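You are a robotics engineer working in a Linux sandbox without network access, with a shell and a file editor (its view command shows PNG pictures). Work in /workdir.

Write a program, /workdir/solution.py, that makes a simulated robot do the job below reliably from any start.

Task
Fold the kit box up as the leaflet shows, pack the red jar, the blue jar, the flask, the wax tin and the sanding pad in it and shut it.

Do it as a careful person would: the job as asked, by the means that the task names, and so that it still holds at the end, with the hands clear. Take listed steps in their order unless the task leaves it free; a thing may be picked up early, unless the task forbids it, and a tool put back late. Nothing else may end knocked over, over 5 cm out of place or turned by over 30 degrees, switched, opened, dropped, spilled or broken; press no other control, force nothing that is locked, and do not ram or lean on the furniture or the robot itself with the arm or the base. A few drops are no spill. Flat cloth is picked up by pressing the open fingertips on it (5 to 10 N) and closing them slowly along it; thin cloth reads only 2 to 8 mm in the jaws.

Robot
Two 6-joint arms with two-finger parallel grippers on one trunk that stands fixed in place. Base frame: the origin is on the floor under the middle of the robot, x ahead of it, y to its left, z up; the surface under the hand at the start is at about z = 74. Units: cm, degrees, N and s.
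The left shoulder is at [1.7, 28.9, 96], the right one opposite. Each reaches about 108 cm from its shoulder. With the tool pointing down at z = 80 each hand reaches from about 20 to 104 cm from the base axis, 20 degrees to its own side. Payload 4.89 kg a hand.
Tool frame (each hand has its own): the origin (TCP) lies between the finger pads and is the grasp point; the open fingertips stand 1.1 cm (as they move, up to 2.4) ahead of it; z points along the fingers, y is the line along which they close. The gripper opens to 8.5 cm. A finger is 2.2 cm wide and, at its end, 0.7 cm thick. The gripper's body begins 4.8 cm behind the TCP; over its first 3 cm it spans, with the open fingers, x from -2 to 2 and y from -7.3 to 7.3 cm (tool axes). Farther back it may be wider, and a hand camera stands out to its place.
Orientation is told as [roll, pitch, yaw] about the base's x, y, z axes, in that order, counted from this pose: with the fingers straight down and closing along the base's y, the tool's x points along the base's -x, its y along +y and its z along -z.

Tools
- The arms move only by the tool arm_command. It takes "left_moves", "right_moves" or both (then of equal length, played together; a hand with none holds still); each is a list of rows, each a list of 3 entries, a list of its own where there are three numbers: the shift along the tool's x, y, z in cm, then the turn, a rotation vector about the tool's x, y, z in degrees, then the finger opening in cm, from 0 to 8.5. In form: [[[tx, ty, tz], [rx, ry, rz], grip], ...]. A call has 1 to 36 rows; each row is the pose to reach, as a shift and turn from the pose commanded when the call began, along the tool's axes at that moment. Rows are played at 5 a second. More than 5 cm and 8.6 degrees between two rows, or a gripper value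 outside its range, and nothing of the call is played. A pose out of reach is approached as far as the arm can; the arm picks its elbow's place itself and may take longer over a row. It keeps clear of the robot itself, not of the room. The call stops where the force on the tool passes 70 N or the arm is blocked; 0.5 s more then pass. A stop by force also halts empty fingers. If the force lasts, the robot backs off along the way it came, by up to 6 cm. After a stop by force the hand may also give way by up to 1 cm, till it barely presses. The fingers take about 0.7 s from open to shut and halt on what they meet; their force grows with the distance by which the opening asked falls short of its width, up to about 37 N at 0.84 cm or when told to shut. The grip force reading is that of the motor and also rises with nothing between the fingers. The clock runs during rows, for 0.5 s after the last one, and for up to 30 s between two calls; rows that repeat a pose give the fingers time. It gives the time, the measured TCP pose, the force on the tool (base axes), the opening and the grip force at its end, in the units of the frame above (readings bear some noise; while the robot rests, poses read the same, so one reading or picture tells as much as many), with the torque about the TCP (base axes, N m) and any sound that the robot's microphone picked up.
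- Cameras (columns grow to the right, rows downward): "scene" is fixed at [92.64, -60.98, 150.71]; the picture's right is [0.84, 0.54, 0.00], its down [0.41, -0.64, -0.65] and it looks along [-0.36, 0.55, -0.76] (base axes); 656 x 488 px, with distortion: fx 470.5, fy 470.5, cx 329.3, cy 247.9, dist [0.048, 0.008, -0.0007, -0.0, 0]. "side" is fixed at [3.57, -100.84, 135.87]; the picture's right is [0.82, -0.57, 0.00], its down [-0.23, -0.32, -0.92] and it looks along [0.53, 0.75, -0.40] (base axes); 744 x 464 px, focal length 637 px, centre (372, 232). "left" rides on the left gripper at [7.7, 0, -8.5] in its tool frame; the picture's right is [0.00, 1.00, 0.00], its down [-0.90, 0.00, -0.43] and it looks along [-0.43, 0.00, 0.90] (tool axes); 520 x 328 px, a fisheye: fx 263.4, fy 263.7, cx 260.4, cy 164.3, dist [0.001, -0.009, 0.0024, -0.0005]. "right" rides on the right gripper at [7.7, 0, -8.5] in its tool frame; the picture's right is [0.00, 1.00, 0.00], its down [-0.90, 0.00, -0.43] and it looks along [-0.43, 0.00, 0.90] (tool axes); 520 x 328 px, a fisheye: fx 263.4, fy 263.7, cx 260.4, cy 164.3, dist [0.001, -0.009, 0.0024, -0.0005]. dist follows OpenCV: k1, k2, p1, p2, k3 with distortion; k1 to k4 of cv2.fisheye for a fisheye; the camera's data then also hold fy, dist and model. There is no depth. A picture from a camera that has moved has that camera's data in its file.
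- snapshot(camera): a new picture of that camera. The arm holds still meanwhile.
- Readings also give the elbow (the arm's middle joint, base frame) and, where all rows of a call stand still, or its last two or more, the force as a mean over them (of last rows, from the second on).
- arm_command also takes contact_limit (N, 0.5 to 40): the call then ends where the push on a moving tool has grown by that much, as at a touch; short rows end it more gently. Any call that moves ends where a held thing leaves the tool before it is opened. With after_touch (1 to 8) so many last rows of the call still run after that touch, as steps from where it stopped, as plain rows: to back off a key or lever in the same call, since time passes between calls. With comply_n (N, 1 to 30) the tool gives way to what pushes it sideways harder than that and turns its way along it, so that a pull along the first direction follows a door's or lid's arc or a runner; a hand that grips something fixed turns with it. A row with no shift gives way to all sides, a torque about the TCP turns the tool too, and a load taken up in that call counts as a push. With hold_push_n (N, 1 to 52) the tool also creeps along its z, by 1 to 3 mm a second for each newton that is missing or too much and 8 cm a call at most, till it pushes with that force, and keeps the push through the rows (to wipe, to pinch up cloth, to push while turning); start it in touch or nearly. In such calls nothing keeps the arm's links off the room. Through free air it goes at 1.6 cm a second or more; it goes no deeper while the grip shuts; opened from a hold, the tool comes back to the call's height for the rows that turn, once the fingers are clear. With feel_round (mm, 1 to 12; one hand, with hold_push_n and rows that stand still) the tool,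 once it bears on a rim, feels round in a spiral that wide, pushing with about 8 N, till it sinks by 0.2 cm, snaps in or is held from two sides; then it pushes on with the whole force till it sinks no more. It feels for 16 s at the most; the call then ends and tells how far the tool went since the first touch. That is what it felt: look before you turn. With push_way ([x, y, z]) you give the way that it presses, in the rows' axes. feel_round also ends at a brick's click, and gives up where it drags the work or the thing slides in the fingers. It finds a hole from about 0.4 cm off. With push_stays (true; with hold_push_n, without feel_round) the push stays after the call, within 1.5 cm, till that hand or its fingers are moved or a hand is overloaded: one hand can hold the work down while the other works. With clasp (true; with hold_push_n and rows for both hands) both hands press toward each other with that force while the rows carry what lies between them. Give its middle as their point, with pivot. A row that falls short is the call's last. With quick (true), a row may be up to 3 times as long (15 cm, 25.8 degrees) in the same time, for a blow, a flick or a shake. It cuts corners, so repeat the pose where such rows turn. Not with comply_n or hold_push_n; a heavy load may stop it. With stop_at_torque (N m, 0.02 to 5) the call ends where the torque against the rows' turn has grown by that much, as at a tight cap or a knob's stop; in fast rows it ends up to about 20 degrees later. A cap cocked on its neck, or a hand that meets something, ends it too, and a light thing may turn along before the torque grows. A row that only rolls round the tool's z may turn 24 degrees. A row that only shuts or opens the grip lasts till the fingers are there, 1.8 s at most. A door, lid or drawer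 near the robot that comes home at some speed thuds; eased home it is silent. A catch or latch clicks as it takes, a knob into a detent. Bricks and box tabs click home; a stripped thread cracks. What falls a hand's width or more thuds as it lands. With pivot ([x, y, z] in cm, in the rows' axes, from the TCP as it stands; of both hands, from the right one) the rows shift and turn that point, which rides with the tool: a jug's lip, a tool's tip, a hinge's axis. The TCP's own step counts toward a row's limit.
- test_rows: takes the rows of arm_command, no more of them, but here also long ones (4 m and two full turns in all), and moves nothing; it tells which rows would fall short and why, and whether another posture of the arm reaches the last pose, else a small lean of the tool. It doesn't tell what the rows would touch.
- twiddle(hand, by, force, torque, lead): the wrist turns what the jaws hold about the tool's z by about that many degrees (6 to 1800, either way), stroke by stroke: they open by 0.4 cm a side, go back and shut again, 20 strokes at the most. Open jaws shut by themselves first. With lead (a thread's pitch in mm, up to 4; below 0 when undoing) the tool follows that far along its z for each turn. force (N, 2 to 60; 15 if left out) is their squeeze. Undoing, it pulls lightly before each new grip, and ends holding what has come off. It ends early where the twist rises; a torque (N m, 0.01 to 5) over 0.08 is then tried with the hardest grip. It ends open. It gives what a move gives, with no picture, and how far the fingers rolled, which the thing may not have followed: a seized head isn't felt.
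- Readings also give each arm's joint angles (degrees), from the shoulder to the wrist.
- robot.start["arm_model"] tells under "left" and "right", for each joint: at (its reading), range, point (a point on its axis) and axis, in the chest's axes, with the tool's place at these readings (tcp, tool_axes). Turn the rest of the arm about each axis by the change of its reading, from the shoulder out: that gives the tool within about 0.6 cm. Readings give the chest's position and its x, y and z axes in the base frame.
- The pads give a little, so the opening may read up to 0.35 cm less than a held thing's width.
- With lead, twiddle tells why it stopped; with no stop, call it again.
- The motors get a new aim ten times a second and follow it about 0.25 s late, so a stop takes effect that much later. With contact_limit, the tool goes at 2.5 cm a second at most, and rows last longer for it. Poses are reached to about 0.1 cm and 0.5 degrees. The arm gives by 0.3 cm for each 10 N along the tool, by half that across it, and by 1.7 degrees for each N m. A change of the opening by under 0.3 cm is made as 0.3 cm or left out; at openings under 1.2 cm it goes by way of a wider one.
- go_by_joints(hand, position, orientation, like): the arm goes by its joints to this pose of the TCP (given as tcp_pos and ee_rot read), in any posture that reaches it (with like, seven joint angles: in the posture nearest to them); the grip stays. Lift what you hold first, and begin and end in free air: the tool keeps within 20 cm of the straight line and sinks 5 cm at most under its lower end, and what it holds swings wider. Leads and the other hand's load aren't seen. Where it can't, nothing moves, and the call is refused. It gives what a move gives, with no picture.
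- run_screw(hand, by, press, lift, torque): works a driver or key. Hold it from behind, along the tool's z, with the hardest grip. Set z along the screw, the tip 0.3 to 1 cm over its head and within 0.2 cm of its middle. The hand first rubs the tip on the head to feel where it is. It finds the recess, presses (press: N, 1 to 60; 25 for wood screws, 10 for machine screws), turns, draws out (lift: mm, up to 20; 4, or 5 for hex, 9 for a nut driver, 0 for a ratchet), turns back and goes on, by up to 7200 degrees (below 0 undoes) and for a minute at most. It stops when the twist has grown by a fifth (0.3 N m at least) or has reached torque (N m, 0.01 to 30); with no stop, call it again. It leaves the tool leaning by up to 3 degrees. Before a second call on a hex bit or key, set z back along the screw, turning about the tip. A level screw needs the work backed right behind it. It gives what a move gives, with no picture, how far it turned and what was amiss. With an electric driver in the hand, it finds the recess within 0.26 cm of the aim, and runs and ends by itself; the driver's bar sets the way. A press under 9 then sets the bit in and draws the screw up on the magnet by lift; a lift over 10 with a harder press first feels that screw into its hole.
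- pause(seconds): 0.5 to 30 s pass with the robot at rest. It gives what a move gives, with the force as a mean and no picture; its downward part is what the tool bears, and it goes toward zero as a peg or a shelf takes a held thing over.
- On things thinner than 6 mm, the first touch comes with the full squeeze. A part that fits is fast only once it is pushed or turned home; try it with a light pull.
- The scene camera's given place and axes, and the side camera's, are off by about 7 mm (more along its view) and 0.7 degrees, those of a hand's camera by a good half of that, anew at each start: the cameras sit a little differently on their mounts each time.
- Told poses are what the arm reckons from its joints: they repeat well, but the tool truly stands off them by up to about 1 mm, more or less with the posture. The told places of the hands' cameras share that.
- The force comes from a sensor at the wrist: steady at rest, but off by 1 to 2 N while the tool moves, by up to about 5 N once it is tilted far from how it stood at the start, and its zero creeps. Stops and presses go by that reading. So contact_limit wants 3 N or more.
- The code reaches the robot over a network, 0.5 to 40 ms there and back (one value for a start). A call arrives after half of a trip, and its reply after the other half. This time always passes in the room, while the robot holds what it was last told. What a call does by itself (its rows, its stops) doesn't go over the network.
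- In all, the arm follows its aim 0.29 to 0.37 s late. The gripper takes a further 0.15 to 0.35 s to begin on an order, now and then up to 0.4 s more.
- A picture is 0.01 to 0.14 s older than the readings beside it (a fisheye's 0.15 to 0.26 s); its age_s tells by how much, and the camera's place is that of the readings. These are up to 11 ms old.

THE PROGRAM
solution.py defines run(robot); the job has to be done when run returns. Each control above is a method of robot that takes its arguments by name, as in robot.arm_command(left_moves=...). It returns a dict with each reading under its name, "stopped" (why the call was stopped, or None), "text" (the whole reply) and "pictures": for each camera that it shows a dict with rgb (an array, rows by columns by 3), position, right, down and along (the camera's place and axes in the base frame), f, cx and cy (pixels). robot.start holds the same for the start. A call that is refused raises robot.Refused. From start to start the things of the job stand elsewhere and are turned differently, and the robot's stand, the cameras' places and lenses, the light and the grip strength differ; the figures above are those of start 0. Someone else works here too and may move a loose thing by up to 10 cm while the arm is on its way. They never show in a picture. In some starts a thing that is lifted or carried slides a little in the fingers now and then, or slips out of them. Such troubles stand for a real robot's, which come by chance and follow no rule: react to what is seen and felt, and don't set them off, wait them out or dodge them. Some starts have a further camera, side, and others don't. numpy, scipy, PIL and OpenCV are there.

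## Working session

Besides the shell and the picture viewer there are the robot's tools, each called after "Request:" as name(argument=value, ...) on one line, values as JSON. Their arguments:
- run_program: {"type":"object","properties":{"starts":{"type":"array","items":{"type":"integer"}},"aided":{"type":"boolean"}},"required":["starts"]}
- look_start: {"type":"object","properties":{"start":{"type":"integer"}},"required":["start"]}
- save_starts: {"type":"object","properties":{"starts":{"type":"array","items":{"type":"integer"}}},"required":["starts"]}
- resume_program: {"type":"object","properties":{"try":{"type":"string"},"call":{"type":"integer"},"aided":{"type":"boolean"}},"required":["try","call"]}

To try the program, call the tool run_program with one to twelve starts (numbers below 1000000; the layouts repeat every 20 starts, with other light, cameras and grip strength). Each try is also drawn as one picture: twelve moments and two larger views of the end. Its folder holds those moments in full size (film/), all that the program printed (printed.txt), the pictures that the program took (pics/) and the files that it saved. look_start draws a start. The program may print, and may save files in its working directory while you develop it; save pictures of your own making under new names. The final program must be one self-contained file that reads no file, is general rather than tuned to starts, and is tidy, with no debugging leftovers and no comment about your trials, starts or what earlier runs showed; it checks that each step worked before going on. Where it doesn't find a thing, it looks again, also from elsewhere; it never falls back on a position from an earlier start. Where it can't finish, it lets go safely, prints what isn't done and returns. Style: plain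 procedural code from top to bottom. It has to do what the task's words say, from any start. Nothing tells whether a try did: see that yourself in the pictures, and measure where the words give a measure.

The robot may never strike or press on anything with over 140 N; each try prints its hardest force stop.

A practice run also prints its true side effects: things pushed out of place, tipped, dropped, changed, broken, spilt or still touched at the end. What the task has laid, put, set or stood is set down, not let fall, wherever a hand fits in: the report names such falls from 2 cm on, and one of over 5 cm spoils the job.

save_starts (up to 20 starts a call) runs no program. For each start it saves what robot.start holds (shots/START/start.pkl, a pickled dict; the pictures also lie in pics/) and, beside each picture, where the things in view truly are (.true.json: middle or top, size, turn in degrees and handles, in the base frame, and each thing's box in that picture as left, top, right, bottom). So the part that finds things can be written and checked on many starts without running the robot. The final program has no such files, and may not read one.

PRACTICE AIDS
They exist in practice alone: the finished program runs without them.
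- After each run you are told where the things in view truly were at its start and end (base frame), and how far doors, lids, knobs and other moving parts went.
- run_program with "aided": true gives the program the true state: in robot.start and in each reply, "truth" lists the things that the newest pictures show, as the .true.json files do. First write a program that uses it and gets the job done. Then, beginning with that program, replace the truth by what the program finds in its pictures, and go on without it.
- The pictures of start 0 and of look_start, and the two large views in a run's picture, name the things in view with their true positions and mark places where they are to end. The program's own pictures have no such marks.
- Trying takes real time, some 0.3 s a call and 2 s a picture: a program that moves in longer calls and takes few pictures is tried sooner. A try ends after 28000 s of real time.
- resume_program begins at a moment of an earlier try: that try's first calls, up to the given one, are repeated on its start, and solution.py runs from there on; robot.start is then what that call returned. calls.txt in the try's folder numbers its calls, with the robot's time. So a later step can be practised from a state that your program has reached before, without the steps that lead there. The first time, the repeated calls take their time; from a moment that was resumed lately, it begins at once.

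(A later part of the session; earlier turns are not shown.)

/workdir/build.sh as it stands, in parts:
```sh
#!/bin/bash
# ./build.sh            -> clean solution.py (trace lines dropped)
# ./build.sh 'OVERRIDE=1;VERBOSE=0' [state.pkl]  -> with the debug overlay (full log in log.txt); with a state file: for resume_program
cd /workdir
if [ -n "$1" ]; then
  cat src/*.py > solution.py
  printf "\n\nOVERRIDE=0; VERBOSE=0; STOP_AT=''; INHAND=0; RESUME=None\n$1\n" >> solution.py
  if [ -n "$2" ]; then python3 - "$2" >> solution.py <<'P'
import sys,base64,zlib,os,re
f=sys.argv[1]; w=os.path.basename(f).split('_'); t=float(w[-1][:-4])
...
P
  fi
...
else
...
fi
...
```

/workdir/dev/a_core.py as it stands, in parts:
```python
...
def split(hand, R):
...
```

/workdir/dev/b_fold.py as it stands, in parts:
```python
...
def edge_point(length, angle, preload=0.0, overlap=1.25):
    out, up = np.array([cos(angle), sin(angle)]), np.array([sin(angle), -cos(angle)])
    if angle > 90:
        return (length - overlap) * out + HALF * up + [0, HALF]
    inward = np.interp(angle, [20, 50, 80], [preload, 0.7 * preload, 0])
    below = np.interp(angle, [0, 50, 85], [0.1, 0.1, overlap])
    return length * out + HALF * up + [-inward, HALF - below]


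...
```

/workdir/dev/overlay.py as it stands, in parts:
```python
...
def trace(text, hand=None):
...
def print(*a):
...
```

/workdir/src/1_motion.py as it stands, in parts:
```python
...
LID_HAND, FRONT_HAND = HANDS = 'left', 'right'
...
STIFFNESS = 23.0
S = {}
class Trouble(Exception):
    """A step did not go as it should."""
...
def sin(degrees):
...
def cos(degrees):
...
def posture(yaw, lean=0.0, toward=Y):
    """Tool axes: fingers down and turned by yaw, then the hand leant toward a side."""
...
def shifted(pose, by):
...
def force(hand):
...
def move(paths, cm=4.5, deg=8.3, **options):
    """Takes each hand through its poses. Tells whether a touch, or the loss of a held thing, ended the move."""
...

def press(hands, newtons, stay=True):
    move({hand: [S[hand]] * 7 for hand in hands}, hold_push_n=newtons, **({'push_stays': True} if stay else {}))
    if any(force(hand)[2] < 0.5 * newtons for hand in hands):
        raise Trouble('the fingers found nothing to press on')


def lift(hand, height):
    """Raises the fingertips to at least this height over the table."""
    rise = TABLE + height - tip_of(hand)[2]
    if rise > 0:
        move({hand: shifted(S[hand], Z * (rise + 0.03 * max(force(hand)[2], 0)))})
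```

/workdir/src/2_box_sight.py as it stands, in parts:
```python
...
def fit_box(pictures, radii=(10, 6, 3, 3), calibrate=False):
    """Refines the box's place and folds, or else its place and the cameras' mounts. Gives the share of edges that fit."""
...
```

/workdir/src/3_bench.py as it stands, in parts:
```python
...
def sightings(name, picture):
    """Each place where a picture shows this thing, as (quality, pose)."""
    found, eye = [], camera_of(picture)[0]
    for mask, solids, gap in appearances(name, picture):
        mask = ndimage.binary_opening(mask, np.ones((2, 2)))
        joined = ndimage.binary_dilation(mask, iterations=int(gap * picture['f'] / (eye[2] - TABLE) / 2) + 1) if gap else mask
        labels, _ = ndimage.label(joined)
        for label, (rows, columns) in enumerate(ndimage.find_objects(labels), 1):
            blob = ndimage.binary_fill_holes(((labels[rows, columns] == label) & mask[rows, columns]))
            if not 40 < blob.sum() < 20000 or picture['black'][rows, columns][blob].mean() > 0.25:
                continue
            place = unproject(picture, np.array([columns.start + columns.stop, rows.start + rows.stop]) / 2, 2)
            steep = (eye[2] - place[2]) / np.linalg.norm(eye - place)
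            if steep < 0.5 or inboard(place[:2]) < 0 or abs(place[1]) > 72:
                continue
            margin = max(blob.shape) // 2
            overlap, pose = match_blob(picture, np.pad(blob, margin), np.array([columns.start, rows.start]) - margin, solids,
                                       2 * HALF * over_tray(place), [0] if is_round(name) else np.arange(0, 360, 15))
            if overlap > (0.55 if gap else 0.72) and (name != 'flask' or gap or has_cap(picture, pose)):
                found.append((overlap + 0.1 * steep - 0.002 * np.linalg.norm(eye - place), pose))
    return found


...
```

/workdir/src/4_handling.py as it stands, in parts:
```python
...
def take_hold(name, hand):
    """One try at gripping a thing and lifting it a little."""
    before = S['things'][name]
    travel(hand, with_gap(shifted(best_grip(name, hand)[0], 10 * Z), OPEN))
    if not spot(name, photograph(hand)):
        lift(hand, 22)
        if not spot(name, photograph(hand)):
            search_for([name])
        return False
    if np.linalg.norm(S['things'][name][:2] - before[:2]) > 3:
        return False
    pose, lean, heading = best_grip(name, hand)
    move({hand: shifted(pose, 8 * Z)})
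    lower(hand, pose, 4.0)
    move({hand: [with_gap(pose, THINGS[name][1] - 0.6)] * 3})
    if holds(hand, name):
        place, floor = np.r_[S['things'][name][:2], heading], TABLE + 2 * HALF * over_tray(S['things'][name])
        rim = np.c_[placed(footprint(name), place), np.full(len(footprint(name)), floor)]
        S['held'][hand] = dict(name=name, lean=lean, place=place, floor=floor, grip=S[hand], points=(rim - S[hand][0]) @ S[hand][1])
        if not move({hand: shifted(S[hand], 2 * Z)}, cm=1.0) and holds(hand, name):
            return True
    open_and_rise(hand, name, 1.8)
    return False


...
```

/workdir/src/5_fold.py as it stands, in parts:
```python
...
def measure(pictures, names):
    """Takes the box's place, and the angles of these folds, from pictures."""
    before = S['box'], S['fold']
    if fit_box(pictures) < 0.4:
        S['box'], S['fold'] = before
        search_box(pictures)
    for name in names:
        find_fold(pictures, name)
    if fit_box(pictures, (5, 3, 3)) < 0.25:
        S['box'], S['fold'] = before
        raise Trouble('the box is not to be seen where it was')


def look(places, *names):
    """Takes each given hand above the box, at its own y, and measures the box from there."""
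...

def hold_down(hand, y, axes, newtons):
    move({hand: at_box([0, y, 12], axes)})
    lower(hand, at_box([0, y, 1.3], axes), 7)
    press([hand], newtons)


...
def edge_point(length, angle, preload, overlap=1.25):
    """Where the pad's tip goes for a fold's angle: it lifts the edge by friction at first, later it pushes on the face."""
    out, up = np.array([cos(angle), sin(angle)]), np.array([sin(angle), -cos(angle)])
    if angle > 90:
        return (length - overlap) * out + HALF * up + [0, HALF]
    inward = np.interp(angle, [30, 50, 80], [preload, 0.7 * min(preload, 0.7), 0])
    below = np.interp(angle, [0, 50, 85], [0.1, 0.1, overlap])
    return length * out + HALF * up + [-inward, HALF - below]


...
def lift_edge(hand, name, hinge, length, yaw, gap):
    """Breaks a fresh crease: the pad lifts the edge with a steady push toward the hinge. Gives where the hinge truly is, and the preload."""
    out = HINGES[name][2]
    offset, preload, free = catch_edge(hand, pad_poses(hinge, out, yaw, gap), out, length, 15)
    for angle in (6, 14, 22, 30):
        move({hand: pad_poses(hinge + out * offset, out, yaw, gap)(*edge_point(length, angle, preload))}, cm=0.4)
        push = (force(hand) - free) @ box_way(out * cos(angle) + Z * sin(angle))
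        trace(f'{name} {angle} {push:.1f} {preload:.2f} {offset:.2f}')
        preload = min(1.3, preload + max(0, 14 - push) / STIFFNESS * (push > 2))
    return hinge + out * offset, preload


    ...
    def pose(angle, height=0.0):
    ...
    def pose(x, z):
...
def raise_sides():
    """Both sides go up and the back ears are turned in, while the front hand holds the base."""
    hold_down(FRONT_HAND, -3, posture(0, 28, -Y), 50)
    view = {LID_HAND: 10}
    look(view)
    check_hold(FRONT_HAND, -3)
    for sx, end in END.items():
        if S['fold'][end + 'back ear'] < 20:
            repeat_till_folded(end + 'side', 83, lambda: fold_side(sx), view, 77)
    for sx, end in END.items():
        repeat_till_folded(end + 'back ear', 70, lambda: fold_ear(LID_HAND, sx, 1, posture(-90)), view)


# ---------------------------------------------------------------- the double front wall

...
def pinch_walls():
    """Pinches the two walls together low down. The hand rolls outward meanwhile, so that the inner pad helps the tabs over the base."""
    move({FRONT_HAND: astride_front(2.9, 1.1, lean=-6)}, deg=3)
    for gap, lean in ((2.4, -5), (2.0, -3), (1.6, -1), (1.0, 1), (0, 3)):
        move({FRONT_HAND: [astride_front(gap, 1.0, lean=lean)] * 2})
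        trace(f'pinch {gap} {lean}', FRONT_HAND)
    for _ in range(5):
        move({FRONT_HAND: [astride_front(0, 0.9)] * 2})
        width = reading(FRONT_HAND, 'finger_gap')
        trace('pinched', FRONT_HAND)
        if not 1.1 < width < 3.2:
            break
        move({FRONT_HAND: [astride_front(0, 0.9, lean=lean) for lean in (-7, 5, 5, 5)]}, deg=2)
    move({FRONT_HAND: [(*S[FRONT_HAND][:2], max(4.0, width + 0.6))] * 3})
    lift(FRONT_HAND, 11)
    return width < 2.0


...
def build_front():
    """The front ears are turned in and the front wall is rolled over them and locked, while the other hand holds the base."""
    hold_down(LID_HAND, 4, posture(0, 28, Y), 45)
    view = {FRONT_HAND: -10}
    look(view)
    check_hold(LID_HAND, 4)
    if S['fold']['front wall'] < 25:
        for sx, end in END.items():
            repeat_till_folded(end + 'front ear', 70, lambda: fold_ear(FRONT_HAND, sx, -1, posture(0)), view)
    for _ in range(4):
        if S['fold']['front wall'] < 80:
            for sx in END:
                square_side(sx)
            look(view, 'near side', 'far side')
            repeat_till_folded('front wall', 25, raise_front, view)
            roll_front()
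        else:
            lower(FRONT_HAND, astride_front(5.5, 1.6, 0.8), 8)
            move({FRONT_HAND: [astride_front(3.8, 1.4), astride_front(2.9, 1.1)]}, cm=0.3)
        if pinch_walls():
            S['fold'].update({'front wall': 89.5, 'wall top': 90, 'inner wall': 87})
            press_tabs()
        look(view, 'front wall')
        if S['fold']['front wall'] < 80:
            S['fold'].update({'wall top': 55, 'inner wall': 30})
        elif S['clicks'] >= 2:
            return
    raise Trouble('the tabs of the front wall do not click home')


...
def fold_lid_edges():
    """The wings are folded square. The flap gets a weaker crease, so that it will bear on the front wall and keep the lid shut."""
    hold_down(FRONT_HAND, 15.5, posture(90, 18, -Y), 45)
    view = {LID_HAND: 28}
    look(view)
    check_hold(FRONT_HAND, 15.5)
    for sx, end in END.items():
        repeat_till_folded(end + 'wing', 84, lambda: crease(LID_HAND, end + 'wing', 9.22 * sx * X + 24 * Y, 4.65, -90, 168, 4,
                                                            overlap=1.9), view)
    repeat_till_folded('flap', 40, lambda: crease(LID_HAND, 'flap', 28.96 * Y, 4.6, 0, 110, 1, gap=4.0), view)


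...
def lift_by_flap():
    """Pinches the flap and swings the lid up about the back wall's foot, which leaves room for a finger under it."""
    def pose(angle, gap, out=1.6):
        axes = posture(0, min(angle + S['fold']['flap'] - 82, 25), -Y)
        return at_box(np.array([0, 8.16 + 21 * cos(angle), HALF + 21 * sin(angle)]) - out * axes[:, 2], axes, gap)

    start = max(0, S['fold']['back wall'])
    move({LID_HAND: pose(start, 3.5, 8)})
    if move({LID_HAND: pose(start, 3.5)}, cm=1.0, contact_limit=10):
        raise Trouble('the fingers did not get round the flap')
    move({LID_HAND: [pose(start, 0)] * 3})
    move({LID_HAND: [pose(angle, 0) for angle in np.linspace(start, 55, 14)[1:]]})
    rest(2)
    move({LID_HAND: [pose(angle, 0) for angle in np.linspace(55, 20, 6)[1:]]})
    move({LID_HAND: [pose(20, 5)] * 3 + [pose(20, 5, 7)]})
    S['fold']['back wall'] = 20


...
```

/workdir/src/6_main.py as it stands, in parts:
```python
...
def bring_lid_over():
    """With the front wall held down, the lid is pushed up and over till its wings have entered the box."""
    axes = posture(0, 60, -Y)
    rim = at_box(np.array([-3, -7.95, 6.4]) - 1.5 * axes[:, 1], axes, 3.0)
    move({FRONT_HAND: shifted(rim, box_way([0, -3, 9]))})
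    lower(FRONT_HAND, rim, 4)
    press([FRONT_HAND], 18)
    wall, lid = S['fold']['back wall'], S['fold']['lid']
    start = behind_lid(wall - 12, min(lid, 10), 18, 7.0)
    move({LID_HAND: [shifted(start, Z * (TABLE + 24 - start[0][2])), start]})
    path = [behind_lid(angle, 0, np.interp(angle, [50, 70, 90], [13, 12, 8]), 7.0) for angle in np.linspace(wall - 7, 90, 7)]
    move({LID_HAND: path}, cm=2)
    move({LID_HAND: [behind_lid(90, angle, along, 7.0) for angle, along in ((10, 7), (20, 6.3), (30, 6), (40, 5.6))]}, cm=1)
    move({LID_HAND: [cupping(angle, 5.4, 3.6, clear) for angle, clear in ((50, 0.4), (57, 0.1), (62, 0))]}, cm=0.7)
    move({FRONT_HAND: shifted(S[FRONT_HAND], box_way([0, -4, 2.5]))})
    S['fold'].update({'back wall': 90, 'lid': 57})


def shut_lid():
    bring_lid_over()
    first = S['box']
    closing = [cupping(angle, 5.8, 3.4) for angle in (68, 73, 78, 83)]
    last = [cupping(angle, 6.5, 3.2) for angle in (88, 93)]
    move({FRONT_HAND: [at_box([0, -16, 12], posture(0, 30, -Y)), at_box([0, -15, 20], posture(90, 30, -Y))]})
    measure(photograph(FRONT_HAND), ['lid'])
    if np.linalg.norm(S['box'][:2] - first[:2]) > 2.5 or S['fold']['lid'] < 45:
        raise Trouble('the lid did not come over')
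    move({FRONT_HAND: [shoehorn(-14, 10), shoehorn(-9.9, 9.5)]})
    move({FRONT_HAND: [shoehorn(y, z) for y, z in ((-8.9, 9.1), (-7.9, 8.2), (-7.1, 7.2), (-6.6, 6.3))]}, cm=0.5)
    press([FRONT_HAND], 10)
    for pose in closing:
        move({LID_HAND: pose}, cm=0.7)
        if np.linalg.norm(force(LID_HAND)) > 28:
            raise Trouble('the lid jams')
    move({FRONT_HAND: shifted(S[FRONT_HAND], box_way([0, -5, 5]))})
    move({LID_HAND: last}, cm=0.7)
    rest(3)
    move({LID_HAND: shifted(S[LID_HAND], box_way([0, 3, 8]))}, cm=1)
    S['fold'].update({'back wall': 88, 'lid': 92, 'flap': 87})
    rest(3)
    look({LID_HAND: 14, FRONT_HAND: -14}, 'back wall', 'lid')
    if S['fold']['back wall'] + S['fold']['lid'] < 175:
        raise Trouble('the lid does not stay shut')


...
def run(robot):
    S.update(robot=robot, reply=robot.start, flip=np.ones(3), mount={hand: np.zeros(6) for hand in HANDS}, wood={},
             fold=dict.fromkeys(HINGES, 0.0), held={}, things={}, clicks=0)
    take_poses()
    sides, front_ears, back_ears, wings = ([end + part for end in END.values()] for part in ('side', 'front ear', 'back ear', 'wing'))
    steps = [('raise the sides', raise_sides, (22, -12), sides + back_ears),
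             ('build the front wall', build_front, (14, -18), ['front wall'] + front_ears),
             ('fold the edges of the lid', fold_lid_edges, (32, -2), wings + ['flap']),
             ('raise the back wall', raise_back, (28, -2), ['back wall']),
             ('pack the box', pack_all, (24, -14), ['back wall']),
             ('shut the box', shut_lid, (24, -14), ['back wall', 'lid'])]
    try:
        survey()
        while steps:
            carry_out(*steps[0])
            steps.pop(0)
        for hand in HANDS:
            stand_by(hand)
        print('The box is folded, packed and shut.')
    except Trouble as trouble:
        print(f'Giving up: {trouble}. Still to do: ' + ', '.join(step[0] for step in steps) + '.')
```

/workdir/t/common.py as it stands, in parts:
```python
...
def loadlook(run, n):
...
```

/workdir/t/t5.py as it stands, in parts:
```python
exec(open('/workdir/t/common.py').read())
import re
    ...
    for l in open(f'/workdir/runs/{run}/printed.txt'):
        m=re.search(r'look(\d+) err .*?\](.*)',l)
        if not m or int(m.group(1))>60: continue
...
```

```bash
cd /workdir && python3 - <<'E'
p='src/1_motion.py'; s=open(p).read()
old=s[s.index("def press(hands"):s.index("def lift(hand")]
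new='''def press(hand, newtons):
    """Presses down and goes on doing so. The arm's give drags sideways at first, which a second push takes out."""
    move({hand: [S[hand]] * 7}, hold_push_n=newtons, push_stays=True)
    trace('press 1', hand)
    if np.linalg.norm(force(hand)[:2]) > 6:
        move({hand: [shifted(S[hand], force(hand) * [1, 1, 0] / STIFFNESS)] * 7}, hold_push_n=newtons, push_stays=True)
        trace('press 2', hand)
    if force(hand)[2] < 0.5 * newtons:
        raise Trouble('the fingers found nothing to press on')


'''
s=s.replace(old,new); open(p,'w').write(s)
p='src/5_fold.py'; s=open(p).read()
s=s.replace("press([hand], newtons)","press(hand, newtons)")
s=s.replace("posture(0, 28, -Y), 50)","posture(0, 28, -Y), 43)").replace("posture(0, 28, Y), 45)","posture(0, 28, Y), 43)").replace("posture(90, 18, -Y), 45)","posture(90, 18, -Y), 43)")
s=s.replace("    return hinge + out * offset, preload\n","    return hinge + out * (offset - max(0, preload - 0.7)), min(preload, 0.7)\n")
s=s.replace("[preload, 0.7 * min(preload, 0.7), 0]","[preload, 0.7 * preload, 0]")
s=s.replace("        trace(f'pinch {gap} {lean}', FRONT_HAND)\n","")
open(p,'w').write(s)
p='src/6_main.py'; s=open(p).read()
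s=s.replace("press([FRONT_HAND], 18)","press(FRONT_HAND, 18)").replace("press([FRONT_HAND], 10)","press(FRONT_HAND, 10)")
s=s.replace("things={}, clicks=0)","things={}, vacant=[], clicks=0)")
open(p,'w').write(s)
p='src/3_bench.py'; s=open(p).read()
s=s.replace("""                found.append((overlap + 0.1 * steep - 0.002 * np.linalg.norm(eye - place), pose))
""","""                doubts = sum(other == name and np.linalg.norm(pose[:2] - where) < 3 for other, where in S['vacant'])
                found.append((overlap + 0.1 * steep - 0.002 * np.linalg.norm(eye - place) - 0.3 * doubts, pose))
""")
open(p,'w').write(s)
p='src/4_handling.py'; s=open(p).read()
s=s.replace("""        lift(hand, 22)
        if not spot""","""        S['vacant'].append((name, before[:2]))
        lift(hand, 22)
        if not spot""")
open(p,'w').write(s)
E
cat t/common.py; ./build.sh "OVERRIDE=0"
```

```text
import pickle, glob, sys, time, numpy as np, cv2
np.set_printoptions(precision=2, suppress=True, linewidth=200)
for f in sorted(glob.glob('/workdir/src/*.py')): exec(compile(open(f).read(), f, 'exec'))
def fresh():
    S.clear(); S.update(flip=np.ones(3), mount={h: np.zeros(6) for h in HANDS}, wood={}, white={}, fold=dict.fromkeys(HINGES, 0.0), held={}, clicks=0, items={}, packed=set())
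def load36(s):
    out = {}
    for n in ('survey1_left', 'survey1_right', 'survey2_left', 'survey2_right', 'item_red_jar', 'item_blue_jar', 'item_flask', 'item_wax_tin', 'item_sanding_pad'):
        p, t = pickle.load(open(f'/workdir/runs/036_start{s}/{n}.pkl', 'rb'))
        out[n] = develop(dict(p, camera='right' if any(k in n for k in ('right', 'jar', 'flask')) else 'left'))
    truth = {x['name']: x for x in pickle.load(open(f'/workdir/runs/036_start{s}/survey2_scene.pkl', 'rb'))[1]}
    return out, truth
def loadlook(run, n):
    d = pickle.load(open(f'/workdir/runs/{run}/look{n:03d}.pkl', 'rb'))
    S.clear(); S.update(d['S'])
    d['P'] = [develop(dict(p)) for p in d['pictures']]
    return d
def draw(p, folds=None, box=None, scale=2, crop=True):
    frames = panel_frames(S['box'] if box is None else box, folds or S['fold'])
    im = cv2.resize(p['rgb'][..., ::-1], None, fx=scale, fy=scale, interpolation=cv2.INTER_CUBIC)
    _, px, nm = visible_edges(p, frames, EDGES)
    for q in px: cv2.circle(im, tuple(np.int32((q + 0.5) * scale)), 1, (0, 0, 255), -1)
    return im
```

```bash
cd /workdir && python3 - <<'E'
p='src/1_motion.py'; s=open(p).read()
old=s[s.index("def press(hand"):s.index("def lift(hand")]
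new='''def press(hand, newtons, aside=np.zeros(3)):
    """Presses down and goes on doing so till the hand is moved."""
    move({hand: [shifted(S[hand], aside)] * 7}, hold_push_n=newtons, push_stays=True)
    trace('press', hand)
    if force(hand)[2] < 0.5 * newtons:
        raise Trouble('the fingers found nothing to press on')


'''
s=s.replace(old,new); open(p,'w').write(s)
p='src/5_fold.py'; s=open(p).read()
s=s.replace('''def hold_down(hand, y, axes, newtons):
''','''def hold_down(hand, y, axes, newtons):
    """Pins the card to the bench. The arm's give drags sideways at first, which a second push takes out."""
''').replace("""    press(hand, newtons)
""","""    press(hand, newtons)
    press(hand, newtons, force(hand) * [1, 1, 0] / STIFFNESS)
""")
open(p,'w').write(s)
E
cat > t/t6.py <<'E'
exec(open('/workdir/t/common.py').read())
import os
from multiprocessing import Pool
def job(a):
    run,n,seed=a
    d=loadlook(run,n); S['vacant']=[]
    rng=np.random.default_rng(seed); ang=rng.uniform(0,360); r=rng.uniform(2,10)
    off=np.array([r*cos(ang),r*sin(ang),rng.uniform(-15,15)])
    S['box']=d['box']+off
    t=time.process_time()
    try: measure(d['P'],()); res=S['box']-d['box']
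    except Trouble: res='trouble'
    except Exception as e: res=repr(e)
    return run,n,len(d['P']),off,res,time.process_time()-t,{k[:9]:round(v) for k,v in d['folds'].items() if k in('near side','front wall','flap','back wall','lid') and v>5}
jobs=[]
for s in (2,3,18,19):
    run=f'038_start{s}'
    ns=[int(m) for m in re.findall(r'look(\d+) err',open(f'runs/{run}/log.txt').read())]
    two=[n for n in ns if len(pickle.load(open(f'runs/{run}/look{n:03d}.pkl','rb'))['pictures'])==2]
    jobs+=[(run,n,s*100+n) for n in two+ns[2::9]]
with Pool(min(8,os.cpu_count())) as P:
    for r in P.map(job,jobs):
        ok=not isinstance(r[4],str) and np.abs(r[4][:2]).max()<0.4 and abs(r[4][2])<1.2
        print('ok ' if ok else 'BAD',r[0][4:],r[1],r[2],r[3],'' if ok else r[4],f'{r[5]:.0f}s','' if ok else r[6])
E
nproc; OMP_NUM_THREADS=1 timeout 560 python3 t/t6.py
```

```text
2
ok  start2 6 2 [ 3.31 -3.89 14.91]  2s 
ok  start2 12 2 [-3.91 -1.92 -0.53]  1s 
ok  start2 20 2 [ 2.66 -2.18 11.89]  0s 
ok  start2 25 2 [-4.37 -3.28 14.96]  1s 
ok  start2 29 2 [  6.85  -6.33 -14.81]  2s 
ok  start2 45 2 [ -4.81   3.16 -11.57]  2s 
ok  start2 47 2 [ 0.43 -7.92  2.97]  1s 
ok  start2 8 1 [ 7.15 -2.11 -8.77]  1s 
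ok  start2 17 1 [ 4.92 -6.05  6.93]  1s 
ok  start2 26 1 [-3.58 -6.72 13.52]  1s 
ok  start2 45 2 [ -4.81   3.16 -11.57]  1s 
ok  start3 7 2 [-4.96 -5.48  4.71]  1s 
ok  start3 15 2 [ 2.   -8.83 -5.38]  1s 
ok  start3 22 2 [-2.09  5.42 -6.73]  1s 
ok  start3 27 2 [-2.47 -2.88  2.54]  1s 
ok  start3 31 2 [-2.55  4.02 -7.41]  2s 
ok  start3 47 2 [-1.3   6.72  7.18]  1s 
ok  start3 49 2 [-4.15  5.12  9.  ]  1s 
ok  start3 9 1 [ 0.26  2.48 14.52]  1s 
ok  start3 18 1 [ 7.84 -2.07 13.55]  1s 
ok  start3 27 2 [-2.47 -2.88  2.54]  1s 
ok  start3 46 1 [  0.55   6.92 -12.63]  1s 
ok  start18 8 2 [ 0.68 -3.75  4.69]  0s 
ok  start18 15 2 [ 3.82  5.63 12.39]  1s 
ok  start18 21 2 [ 3.22 -3.75 -3.54]  1s 
ok  start18 27 2 [ 2.27  0.27 11.77]  0s 
ok  start18 31 2 [ 6.94 -3.72 -0.45]  1s 
ok  start18 55 2 [-7.7   1.77  2.4 ]  2s 
ok  start18 57 2 [-5.29 -3.25  4.54]  1s 
ok  start18 10 1 [ 5.27 -0.34 11.49]  1s 
ok  start18 19 1 [ 5.64  2.04 12.16]  1s 
ok  start18 28 1 [-0.56 -7.38  0.78]  1s 
BAD start18 51 1 [  2.77   6.08 -14.5 ] [ -2.94   3.3  -16.51] 1s {'flap': 56, 'back wall': 37, 'front wal': 90, 'near side': 91}
ok  start19 7 2 [  4.65  -7.04 -12.74]  1s 
ok  start19 14 2 [  2.51  -7.46 -12.65]  1s 
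ok  start19 20 2 [ 4.65 -0.27  7.85]  1s 
ok  start19 25 2 [ -4.79   5.63 -11.21]  1s 
ok  start19 29 2 [ 4.    0.83 12.79]  1s 
ok  start19 45 2 [ 5.43 -5.01  0.66]  1s 
BAD start19 47 2 [-7.31  0.37 -0.86] [-6.89 -0.46  0.32] 0s {'lid': 94, 'back wall': 88, 'flap': 86, 'front wal': 90, 'near side': 90}
ok  start19 9 1 [-9.75  1.21  6.73]  1s 
ok  start19 18 1 [2.94 0.73 2.94]  0s 
BAD start19 27 1 [-8.1  -4.95 11.77] trouble 1s {'back wall': 18, 'flap': 56, 'front wal': 90, 'near side': 90}
ok  start19 46 1 [ 5.81 -4.53  4.99]  1s 
```

```bash
cd /workdir && sed -i 's/    if fit_box(pictures) < 0.4:/    if fit_box(pictures) < 0.6:/' src/5_fold.py && cat > t/t7.py <<'E'
exec(open('/workdir/t/common.py').read())
import os
from multiprocessing import Pool
def job(a):
    run,n=a
    d=loadlook(run,n); S['vacant']=[]
    b=S['box'],S['fold']; share=fit_box(d['P']); e0=S['box']-d['box']; S['box'],S['fold']=b
    try: measure(d['P'],()); res=S['box']-d['box']
    except Trouble: res=np.full(3,99.)
    return run,n,share,e0,res
jobs=[]
for s in (2,3,5,17,18,19):
    run=f'038_start{s}'
    jobs+=[(run,int(m)) for m in re.findall(r'look(\d+) err',open(f'runs/{run}/log.txt').read())]
with Pool(2) as P: R=P.map(job,jobs)
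sh=np.array([r[2] for r in R]); print(np.percentile(sh,[0,5,25,50,75,100]),len(sh))
for r in R:
    if r[2]<0.5 or np.abs(r[4][:2]).max()>0.35 or abs(r[4][2])>1.2: print(r[0],r[1],round(r[2],2),r[3],r[4])
E
OMP_NUM_THREADS=1 timeout 560 python3 t/t7.py
```

```text
[0.56 0.71 0.83 0.89 0.94 0.99] 193
```

```bash
cd /workdir && sed -i 's/    if fit_box(pictures, (5, 3, 3)) < 0.25:/    if fit_box(pictures, (5, 3, 3)) < 0.35:/' src/5_fold.py && ./build.sh "OVERRIDE=0" && timeout 500 python3 t/mock.py 0 2>&1 | tail -3
cat > t/sum.sh <<'E'
#!/bin/bash
# t/sum.sh 040 : the notable lines of a batch
for d in /workdir/runs/$1_start*; do echo "== ${d##*/} $(grep -c . $d/log.txt)"; python3 - $d/log.txt <<'P'
import sys,re
import numpy as np
for l in open(sys.argv[1]):
    l=l.rstrip()
    show=re.search(r'passed its|TROUBLE|Trying|Taking|False|slip|!!|thud|crack|blocked|Giving',l)
    m=re.search(r'look\d+ err \[([^\]]*)\](.*)',l)
    if m:
        e=np.abs(np.array(m.group(1).split(),float))
        show=e[:2].max()>0.35 or e[2]>1.3
        for n,a,b in re.findall(r'(\w+):(-?\d+)/(-?\d+)',m.group(2)):
            a,b=int(a),int(b)
            if n in('ns','fs','nw','fw') and 0<b<83 and abs(a-b)<12 and 'nbe' not in l and a<83: show=1
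            if n=='flap' and 0<b<45 or abs(a-b)>12: show=1
    m=re.search(r'pinched .* g ([\d.]+)',l)
    if m and float(m.group(1))>1.1: show=1
    if re.search(r'press -?5.3 8',l): show=1
    if show: print(l[:135])
    if 'carry_out shut' in l: print('   ',l.split()[0],*re.findall(r'(?:back|lid|flap|nw|fw)=\d+',l))
P
done
E
chmod +x t/sum.sh
```

```text
The box is folded, packed and shut.
577.5999999999998 278
```

Request:
run_program(starts=[20,27,28,29,30,32,33,34,35,36,21,26], aided=true)

```text
start 20: the program ran to its end; ended at 786 s after 396 calls; force stops 0; side effects: none; picture: runs/040_start20/film.png
truly, at the start (base frame, cm): kit box middle [74.8, -7.3, 74.1], turned 0.0 degrees; red jar middle [58.6, -27.5, 75.5], turned 41.0 degrees; kit box inside top [74.8, -7.2, 74.3], turned 0.0 degrees; blue jar middle [61.5, -35.6, 75.5], turned -115.0 degrees; flask middle [74.2, -38.3, 75.1], turned 174.0 degrees; wax tin middle [57.0, 29.4, 75.0], turned -39.0 degrees; sanding pad middle [81.4, 30.4, 75.1], turned 173.0 degrees; kit box left lid wing middle [63.5, 14.4, 74.1], turned to 0.0 degrees (shut 90.0, open 0.0); kit box lid middle [74.8, 14.0, 74.1], turned to 0.0 degrees (shut 90.0, open 0.0); kit box lid flap middle [74.9, 23.9, 74.1], turned to 0.0 degrees (shut 90.0, open 0.0); kit box left back ear middle [62.4, 3.4, 74.1], turned to 0.0 degrees (shut 90.0, open 0.0); kit box left front ear middle [62.3, -18.1, 74.1], turned to -0.0 degrees (shut 90.0, open 0.0); kit box back wall middle [74.8, 3.6, 74.1], turned to -0.0 degrees (shut 90.0, open 0.0); kit box right lid wing middle [86.1, 14.3, 74.1], turned to 0.0 degrees (shut 90.0, open 0.0); kit box inner wall middle [74.7, -24.4, 74.1], turned to -0.0 degrees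 (shut 90.0, open 0.0); kit box wall top middle [74.7, -21.4, 74.1], turned to -0.0 degrees (shut 90.0, open 0.0)
truly, at the end (base frame, cm): kit box middle [67.8, -5.0, 74.1], turned -1.0 degrees; red jar middle [65.9, -8.5, 75.8], turned 134.0 degrees; kit box inside top [67.8, -4.8, 74.3], turned -1.0 degrees; blue jar middle [72.9, -1.0, 75.8], turned -81.0 degrees; flask middle [72.1, -7.3, 75.4], turned 134.0 degrees; wax tin middle [62.0, -5.0, 75.3], turned -36.0 degrees; sanding pad middle [66.8, -0.1, 75.4], turned 176.0 degrees; yellow dish middle [57.5, 57.0, 74.7], turned -90.0 degrees; kit box left front ear middle [60.9, -12.6, 76.9], turned to 89.6 degrees (shut 90.0, open 0.0); kit box wall top middle [67.6, -12.8, 79.6], turned to 94.3 degrees (shut 90.0, open 0.0); pink pot middle [57.0, 72.0, 76.3], turned -90.0 degrees; kit box front wall middle [67.6, -13.1, 76.9], turned to 89.5 degrees (shut 90.0, open 0.0); folded blue t-shirt middle [78.7, 61.7, 77.1], turned -89.0 degrees; kit box inner wall middle [67.6, -12.4, 76.9], turned to 84.9 degrees (shut 90.0, open 0.0); folded blue t-shirt middle [77.9, 60.9, 75.0], turned -91.0 degrees; kit box lid flap middle [67.6, -12.0, 76.7], turned to 85.2 degrees (shut 90.0, open 0.0)
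truly, parts that move: kit box left lid wing turns from 90 (shut) to 0 (open) degrees: 0 at the start, 0 to 166.1 on the way, 96.9 at the end; kit box lid turns from 90 (shut) to 0 (open) degrees: 0 at the start, -0.4 to 94.6 on the way, 94.6 at the end; kit box lid flap turns from 90 (shut) to 0 (open) degrees: 0 at the start, 0 to 107.4 on the way, 85.2 at the end; kit box left back ear turns from 90 (shut) to 0 (open) degrees: 0 at the start, -56.5 to 151.5 on the way, 89.5 at the end; kit box left front ear turns from 90 (shut) to 0 (open) degrees: -0 at the start, -56.6 to 154.3 on the way, 89.6 at the end; kit box back wall turns from 90 (shut) to 0 (open) degrees: -0 at the start, -0.1 to 90.5 on the way, 87.9 at the end; kit box right lid wing turns from 90 (shut) to 0 (open) degrees: 0 at the start, 0 to 165.4 on the way, 96.3 at the end; kit box inner wall turns from 90 (shut) to 0 (open) degrees: -0 at the start, -0 to 108.7 on the way, 84.9 at the end
The box is folded, packed and shut.

start 27: the program ran to its end; ended at 766 s after 411 calls; force stops 0; side effects: none; picture: runs/040_start27/film.png
truly, at the start (base frame, cm): kit box middle [70.9, 10.2, 74.1], turned 171.0 degrees; red jar middle [56.7, -26.3, 75.5], turned -143.0 degrees; kit box inside top [70.9, 10.1, 74.3], turned 171.0 degrees; blue jar middle [68.8, -29.6, 75.5], turned 160.0 degrees; flask middle [85.2, -30.9, 75.1], turned -137.0 degrees; wax tin middle [54.4, 21.3, 75.0], turned -173.0 degrees; sanding pad middle [66.8, 42.7, 75.1], turned 109.0 degrees; kit box lid flap middle [65.8, -20.6, 74.1], turned to 0.0 degrees (shut 90.0, open 0.0); kit box inner wall middle [73.6, 27.1, 74.1], turned to -0.0 degrees (shut 90.0, open 0.0); kit box wall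 top middle [73.1, 24.1, 74.1], turned to -0.0 degrees (shut 90.0, open 0.0); kit box lid middle [67.4, -10.8, 74.1], turned to 0.0 degrees (shut 90.0, open 0.0); kit box front wall middle [72.7, 21.0, 74.1], turned to -0.0 degrees (shut 90.0, open 0.0); kit box left lid wing middle [78.6, -13.0, 74.1], turned to 0.0 degrees (shut 90.0, open 0.0); kit box right front ear middle [60.4, 22.8, 74.1], turned to -0.0 degrees (shut 90.0, open 0.0); kit box right lid wing middle [56.2, -9.3, 74.1], turned to 0.0 degrees (shut 90.0, open 0.0); kit box left front ear middle [84.9, 18.8, 74.1], turned to -0.0 degrees (shut 90.0, open 0.0)
truly, at the end (base frame, cm): kit box middle [69.4, 6.2, 74.1], turned 170.0 degrees; red jar middle [68.5, 10.4, 75.8], turned 127.0 degrees; kit box inside top [69.4, 6.0, 74.3], turned 170.0 degrees; blue jar middle [73.7, 1.7, 75.8], turned 114.0 degrees; flask middle [74.4, 7.7, 75.4], turned -146.0 degrees; wax tin middle [63.8, 7.4, 75.3], turned -172.0 degrees; sanding pad middle [67.4, 1.5, 75.4], turned 173.0 degrees; scrap tray middle [76.5, -53.0, 75.6], turned -90.0 degrees; kit box right front ear middle [64.2, 15.0, 76.9], turned to 89.6 degrees (shut 90.0, open 0.0); kit box wall top middle [70.8, 13.9, 79.6], turned to 93.4 degrees (shut 90.0, open 0.0); yellow dish middle [57.5, 72.0, 74.7], turned -90.0 degrees; kit box front wall middle [70.9, 14.2, 76.9], turned to 89.5 degrees (shut 90.0, open 0.0); kit box inner wall middle [70.7, 13.5, 76.9], turned to 85.8 degrees (shut 90.0, open 0.0); kit box lid flap middle [70.7, 13.1, 76.7], turned to 86.0 degrees (shut 90.0, open 0.0)
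truly, parts that move: kit box lid flap turns from 90 (shut) to 0 (open) degrees: 0 at the start, 0 to 109 on the way, 86 at the end; kit box inner wall turns from 90 (shut) to 0 (open) degrees: -0 at the start, -0 to 109.6 on the way, 85.8 at the end; kit box wall top turns from 90 (shut) to 0 (open) degrees: -0 at the start, -0 to 98 on the way, 93.4 at the end; kit box lid turns from 90 (shut) to 0 (open) degrees: 0 at the start, -0.3 to 93.9 on the way, 93.9 at the end; kit box front wall turns from 90 (shut) to 0 (open) degrees: -0 at the start, -0 to 90.5 on the way, 89.5 at the end; kit box left lid wing turns from 90 (shut) to 0 (open) degrees: 0 at the start, 0 to 166.1 on the way, 96.2 at the end; kit box right front ear turns from 90 (shut) to 0 (open) degrees: -0 at the start, -60.8 to 152.7 on the way, 89.6 at the end; kit box right lid wing turns from 90 (shut) to 0 (open) degrees: 0 at the start, 0 to 166.4 on the way, 96.3 at the end
The box is folded, packed and shut.

start 28: the program ran to its end; ended at 906 s after 480 calls; force stops 0; side effects: none; picture: runs/040_start28/film.png
truly, at the start (base frame, cm): kit box middle [78.1, 3.2, 74.1], turned -9.0 degrees; red jar middle [78.3, -22.6, 75.5], turned -61.0 degrees; kit box inside top [78.2, 3.4, 74.3], turned -9.0 degrees; blue jar middle [64.0, -38.3, 75.5], turned -74.0 degrees; flask middle [96.3, -22.5, 75.1], turned 76.0 degrees; wax tin middle [65.6, 42.1, 75.0], turned -30.0 degrees; sanding pad middle [82.3, 44.0, 75.1], turned -90.0 degrees; kit box inner wall middle [75.4, -13.6, 74.1], turned to -0.0 degrees (shut 90.0, open 0.0); kit box wall top middle [75.9, -10.6, 74.1], turned to -0.0 degrees (shut 90.0, open 0.0); kit box left front ear middle [64.2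, -5.4, 74.1], turned to -0.0 degrees (shut 90.0, open 0.0); kit box left back ear middle [67.6, 15.8, 74.1], turned to 0.0 degrees (shut 90.0, open 0.0); kit box left lid wing middle [70.5, 26.4, 74.1], turned to 0.0 degrees (shut 90.0, open 0.0); kit box front wall middle [76.4, -7.6, 74.1], turned to -0.0 degrees (shut 90.0, open 0.0); kit box left side middle [65.9, 5.2, 74.1], turned to 0.0 degrees (shut 90.0, open 0.0); kit box right front ear middle [88.6, -9.4, 74.1], turned to -0.0 degrees (shut 90.0, open 0.0); kit box back wall middle [79.9, 14.0, 74.1], turned to -0.0 degrees (shut 90.0, open 0.0)
truly, at the end (base frame, cm): kit box middle [70.4, 0.9, 74.1], turned -8.0 degrees; red jar middle [68.1, -2.5, 75.8], turned 8.0 degrees; kit box inside top [70.4, 1.1, 74.3], turned -8.0 degrees; blue jar middle [75.9, 4.1, 75.8], turned -45.0 degrees; flask middle [74.5, -1.9, 75.4], turned -52.0 degrees; wax tin middle [64.7, 1.7, 75.3], turned -48.0 degrees; sanding pad middle [69.9, 6.0, 75.4], turned -11.0 degrees; yellow dish middle [62.5, 67.0, 74.7], turned -90.0 degrees; kit box left back ear middle [64.8, 9.6, 76.8], turned to 89.5 degrees (shut 90.0, open 0.0)
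truly, parts that move: kit box inner wall turns from 90 (shut) to 0 (open) degrees: -0 at the start, -0 to 108.6 on the way, 85.6 at the end; kit box wall top turns from 90 (shut) to 0 (open) degrees: -0 at the start, -0 to 98 on the way, 93.7 at the end; kit box left front ear turns from 90 (shut) to 0 (open) degrees: -0 at the start, -64.4 to 152.9 on the way, 89.6 at the end; kit box left back ear turns from 90 (shut) to 0 (open) degrees: 0 at the start, -64.3 to 152.2 on the way, 89.5 at the end; kit box left lid wing turns from 90 (shut) to 0 (open) degrees: 0 at the start, 0 to 164.9 on the way, 94.3 at the end; kit box front wall turns from 90 (shut) to 0 (open) degrees: -0 at the start, -0 to 90.5 on the way, 89.5 at the end; kit box left side turns from 90 (shut) to 0 (open) degrees: 0 at the start, 0 to 156.7 on the way, 91.4 at the end; kit box right front ear turns from 90 (shut) to 0 (open) degrees: -0 at the start, -51.9 to 151.1 on the way, 89.6 at the end
The flask slipped out of the fingers.
Trying to shut the box: the lid does not stay shut.
The box is folded, packed and shut.

start 29: the program ran to its end; ended at 959 s after 512 calls; force stops 0; side effects: none; picture: runs/040_start29/film.png
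truly, at the start (base frame, cm): kit box middle [68.3, -9.6, 74.1], turned -9.0 degrees; red jar middle [79.5, -46.0, 75.5], turned 32.0 degrees; kit box inside top [68.3, -9.4, 74.3], turned -9.0 degrees; blue jar middle [99.4, -22.0, 75.5], turned 107.0 degrees; flask middle [83.9, -30.4, 75.1], turned 32.0 degrees; wax tin middle [64.2, 33.4, 75.0], turned -56.0 degrees; sanding pad middle [85.9, 29.1, 75.1], turned -84.0 degrees; kit box left lid wing middle [60.4, 13.6, 74.1], turned to 0.0 degrees (shut 90.0, open 0.0); kit box lid middle [71.6, 11.5, 74.1], turned to 0.0 degrees (shut 90.0, open 0.0); kit box left back ear middle [57.7, 3.0, 74.1], turned to 0.0 degrees (shut 90.0, open 0.0); kit box lid flap middle [73.1, 21.3, 74.1], turned to 0.0 degrees (shut 90.0, open 0.0); kit box back wall middle [70.0, 1.2, 74.1], turned to -0.0 degrees (shut 90.0, open 0.0); kit box inner wall middle [65.7, -26.4, 74.1], turned to -0.0 degrees (shut 90.0, open 0.0); kit box wall top middle [66.1, -23.4, 74.1], turned to -0.0 degrees (shut 90.0, open 0.0); kit box right lid wing middle [82.8, 10.1, 74.1], turned to 0.0 degrees (shut 90.0, open 0.0); kit box front wall middle [66.6, -20.4, 74.1], turned to -0.0 degrees (shut 90.0, open 0.0)
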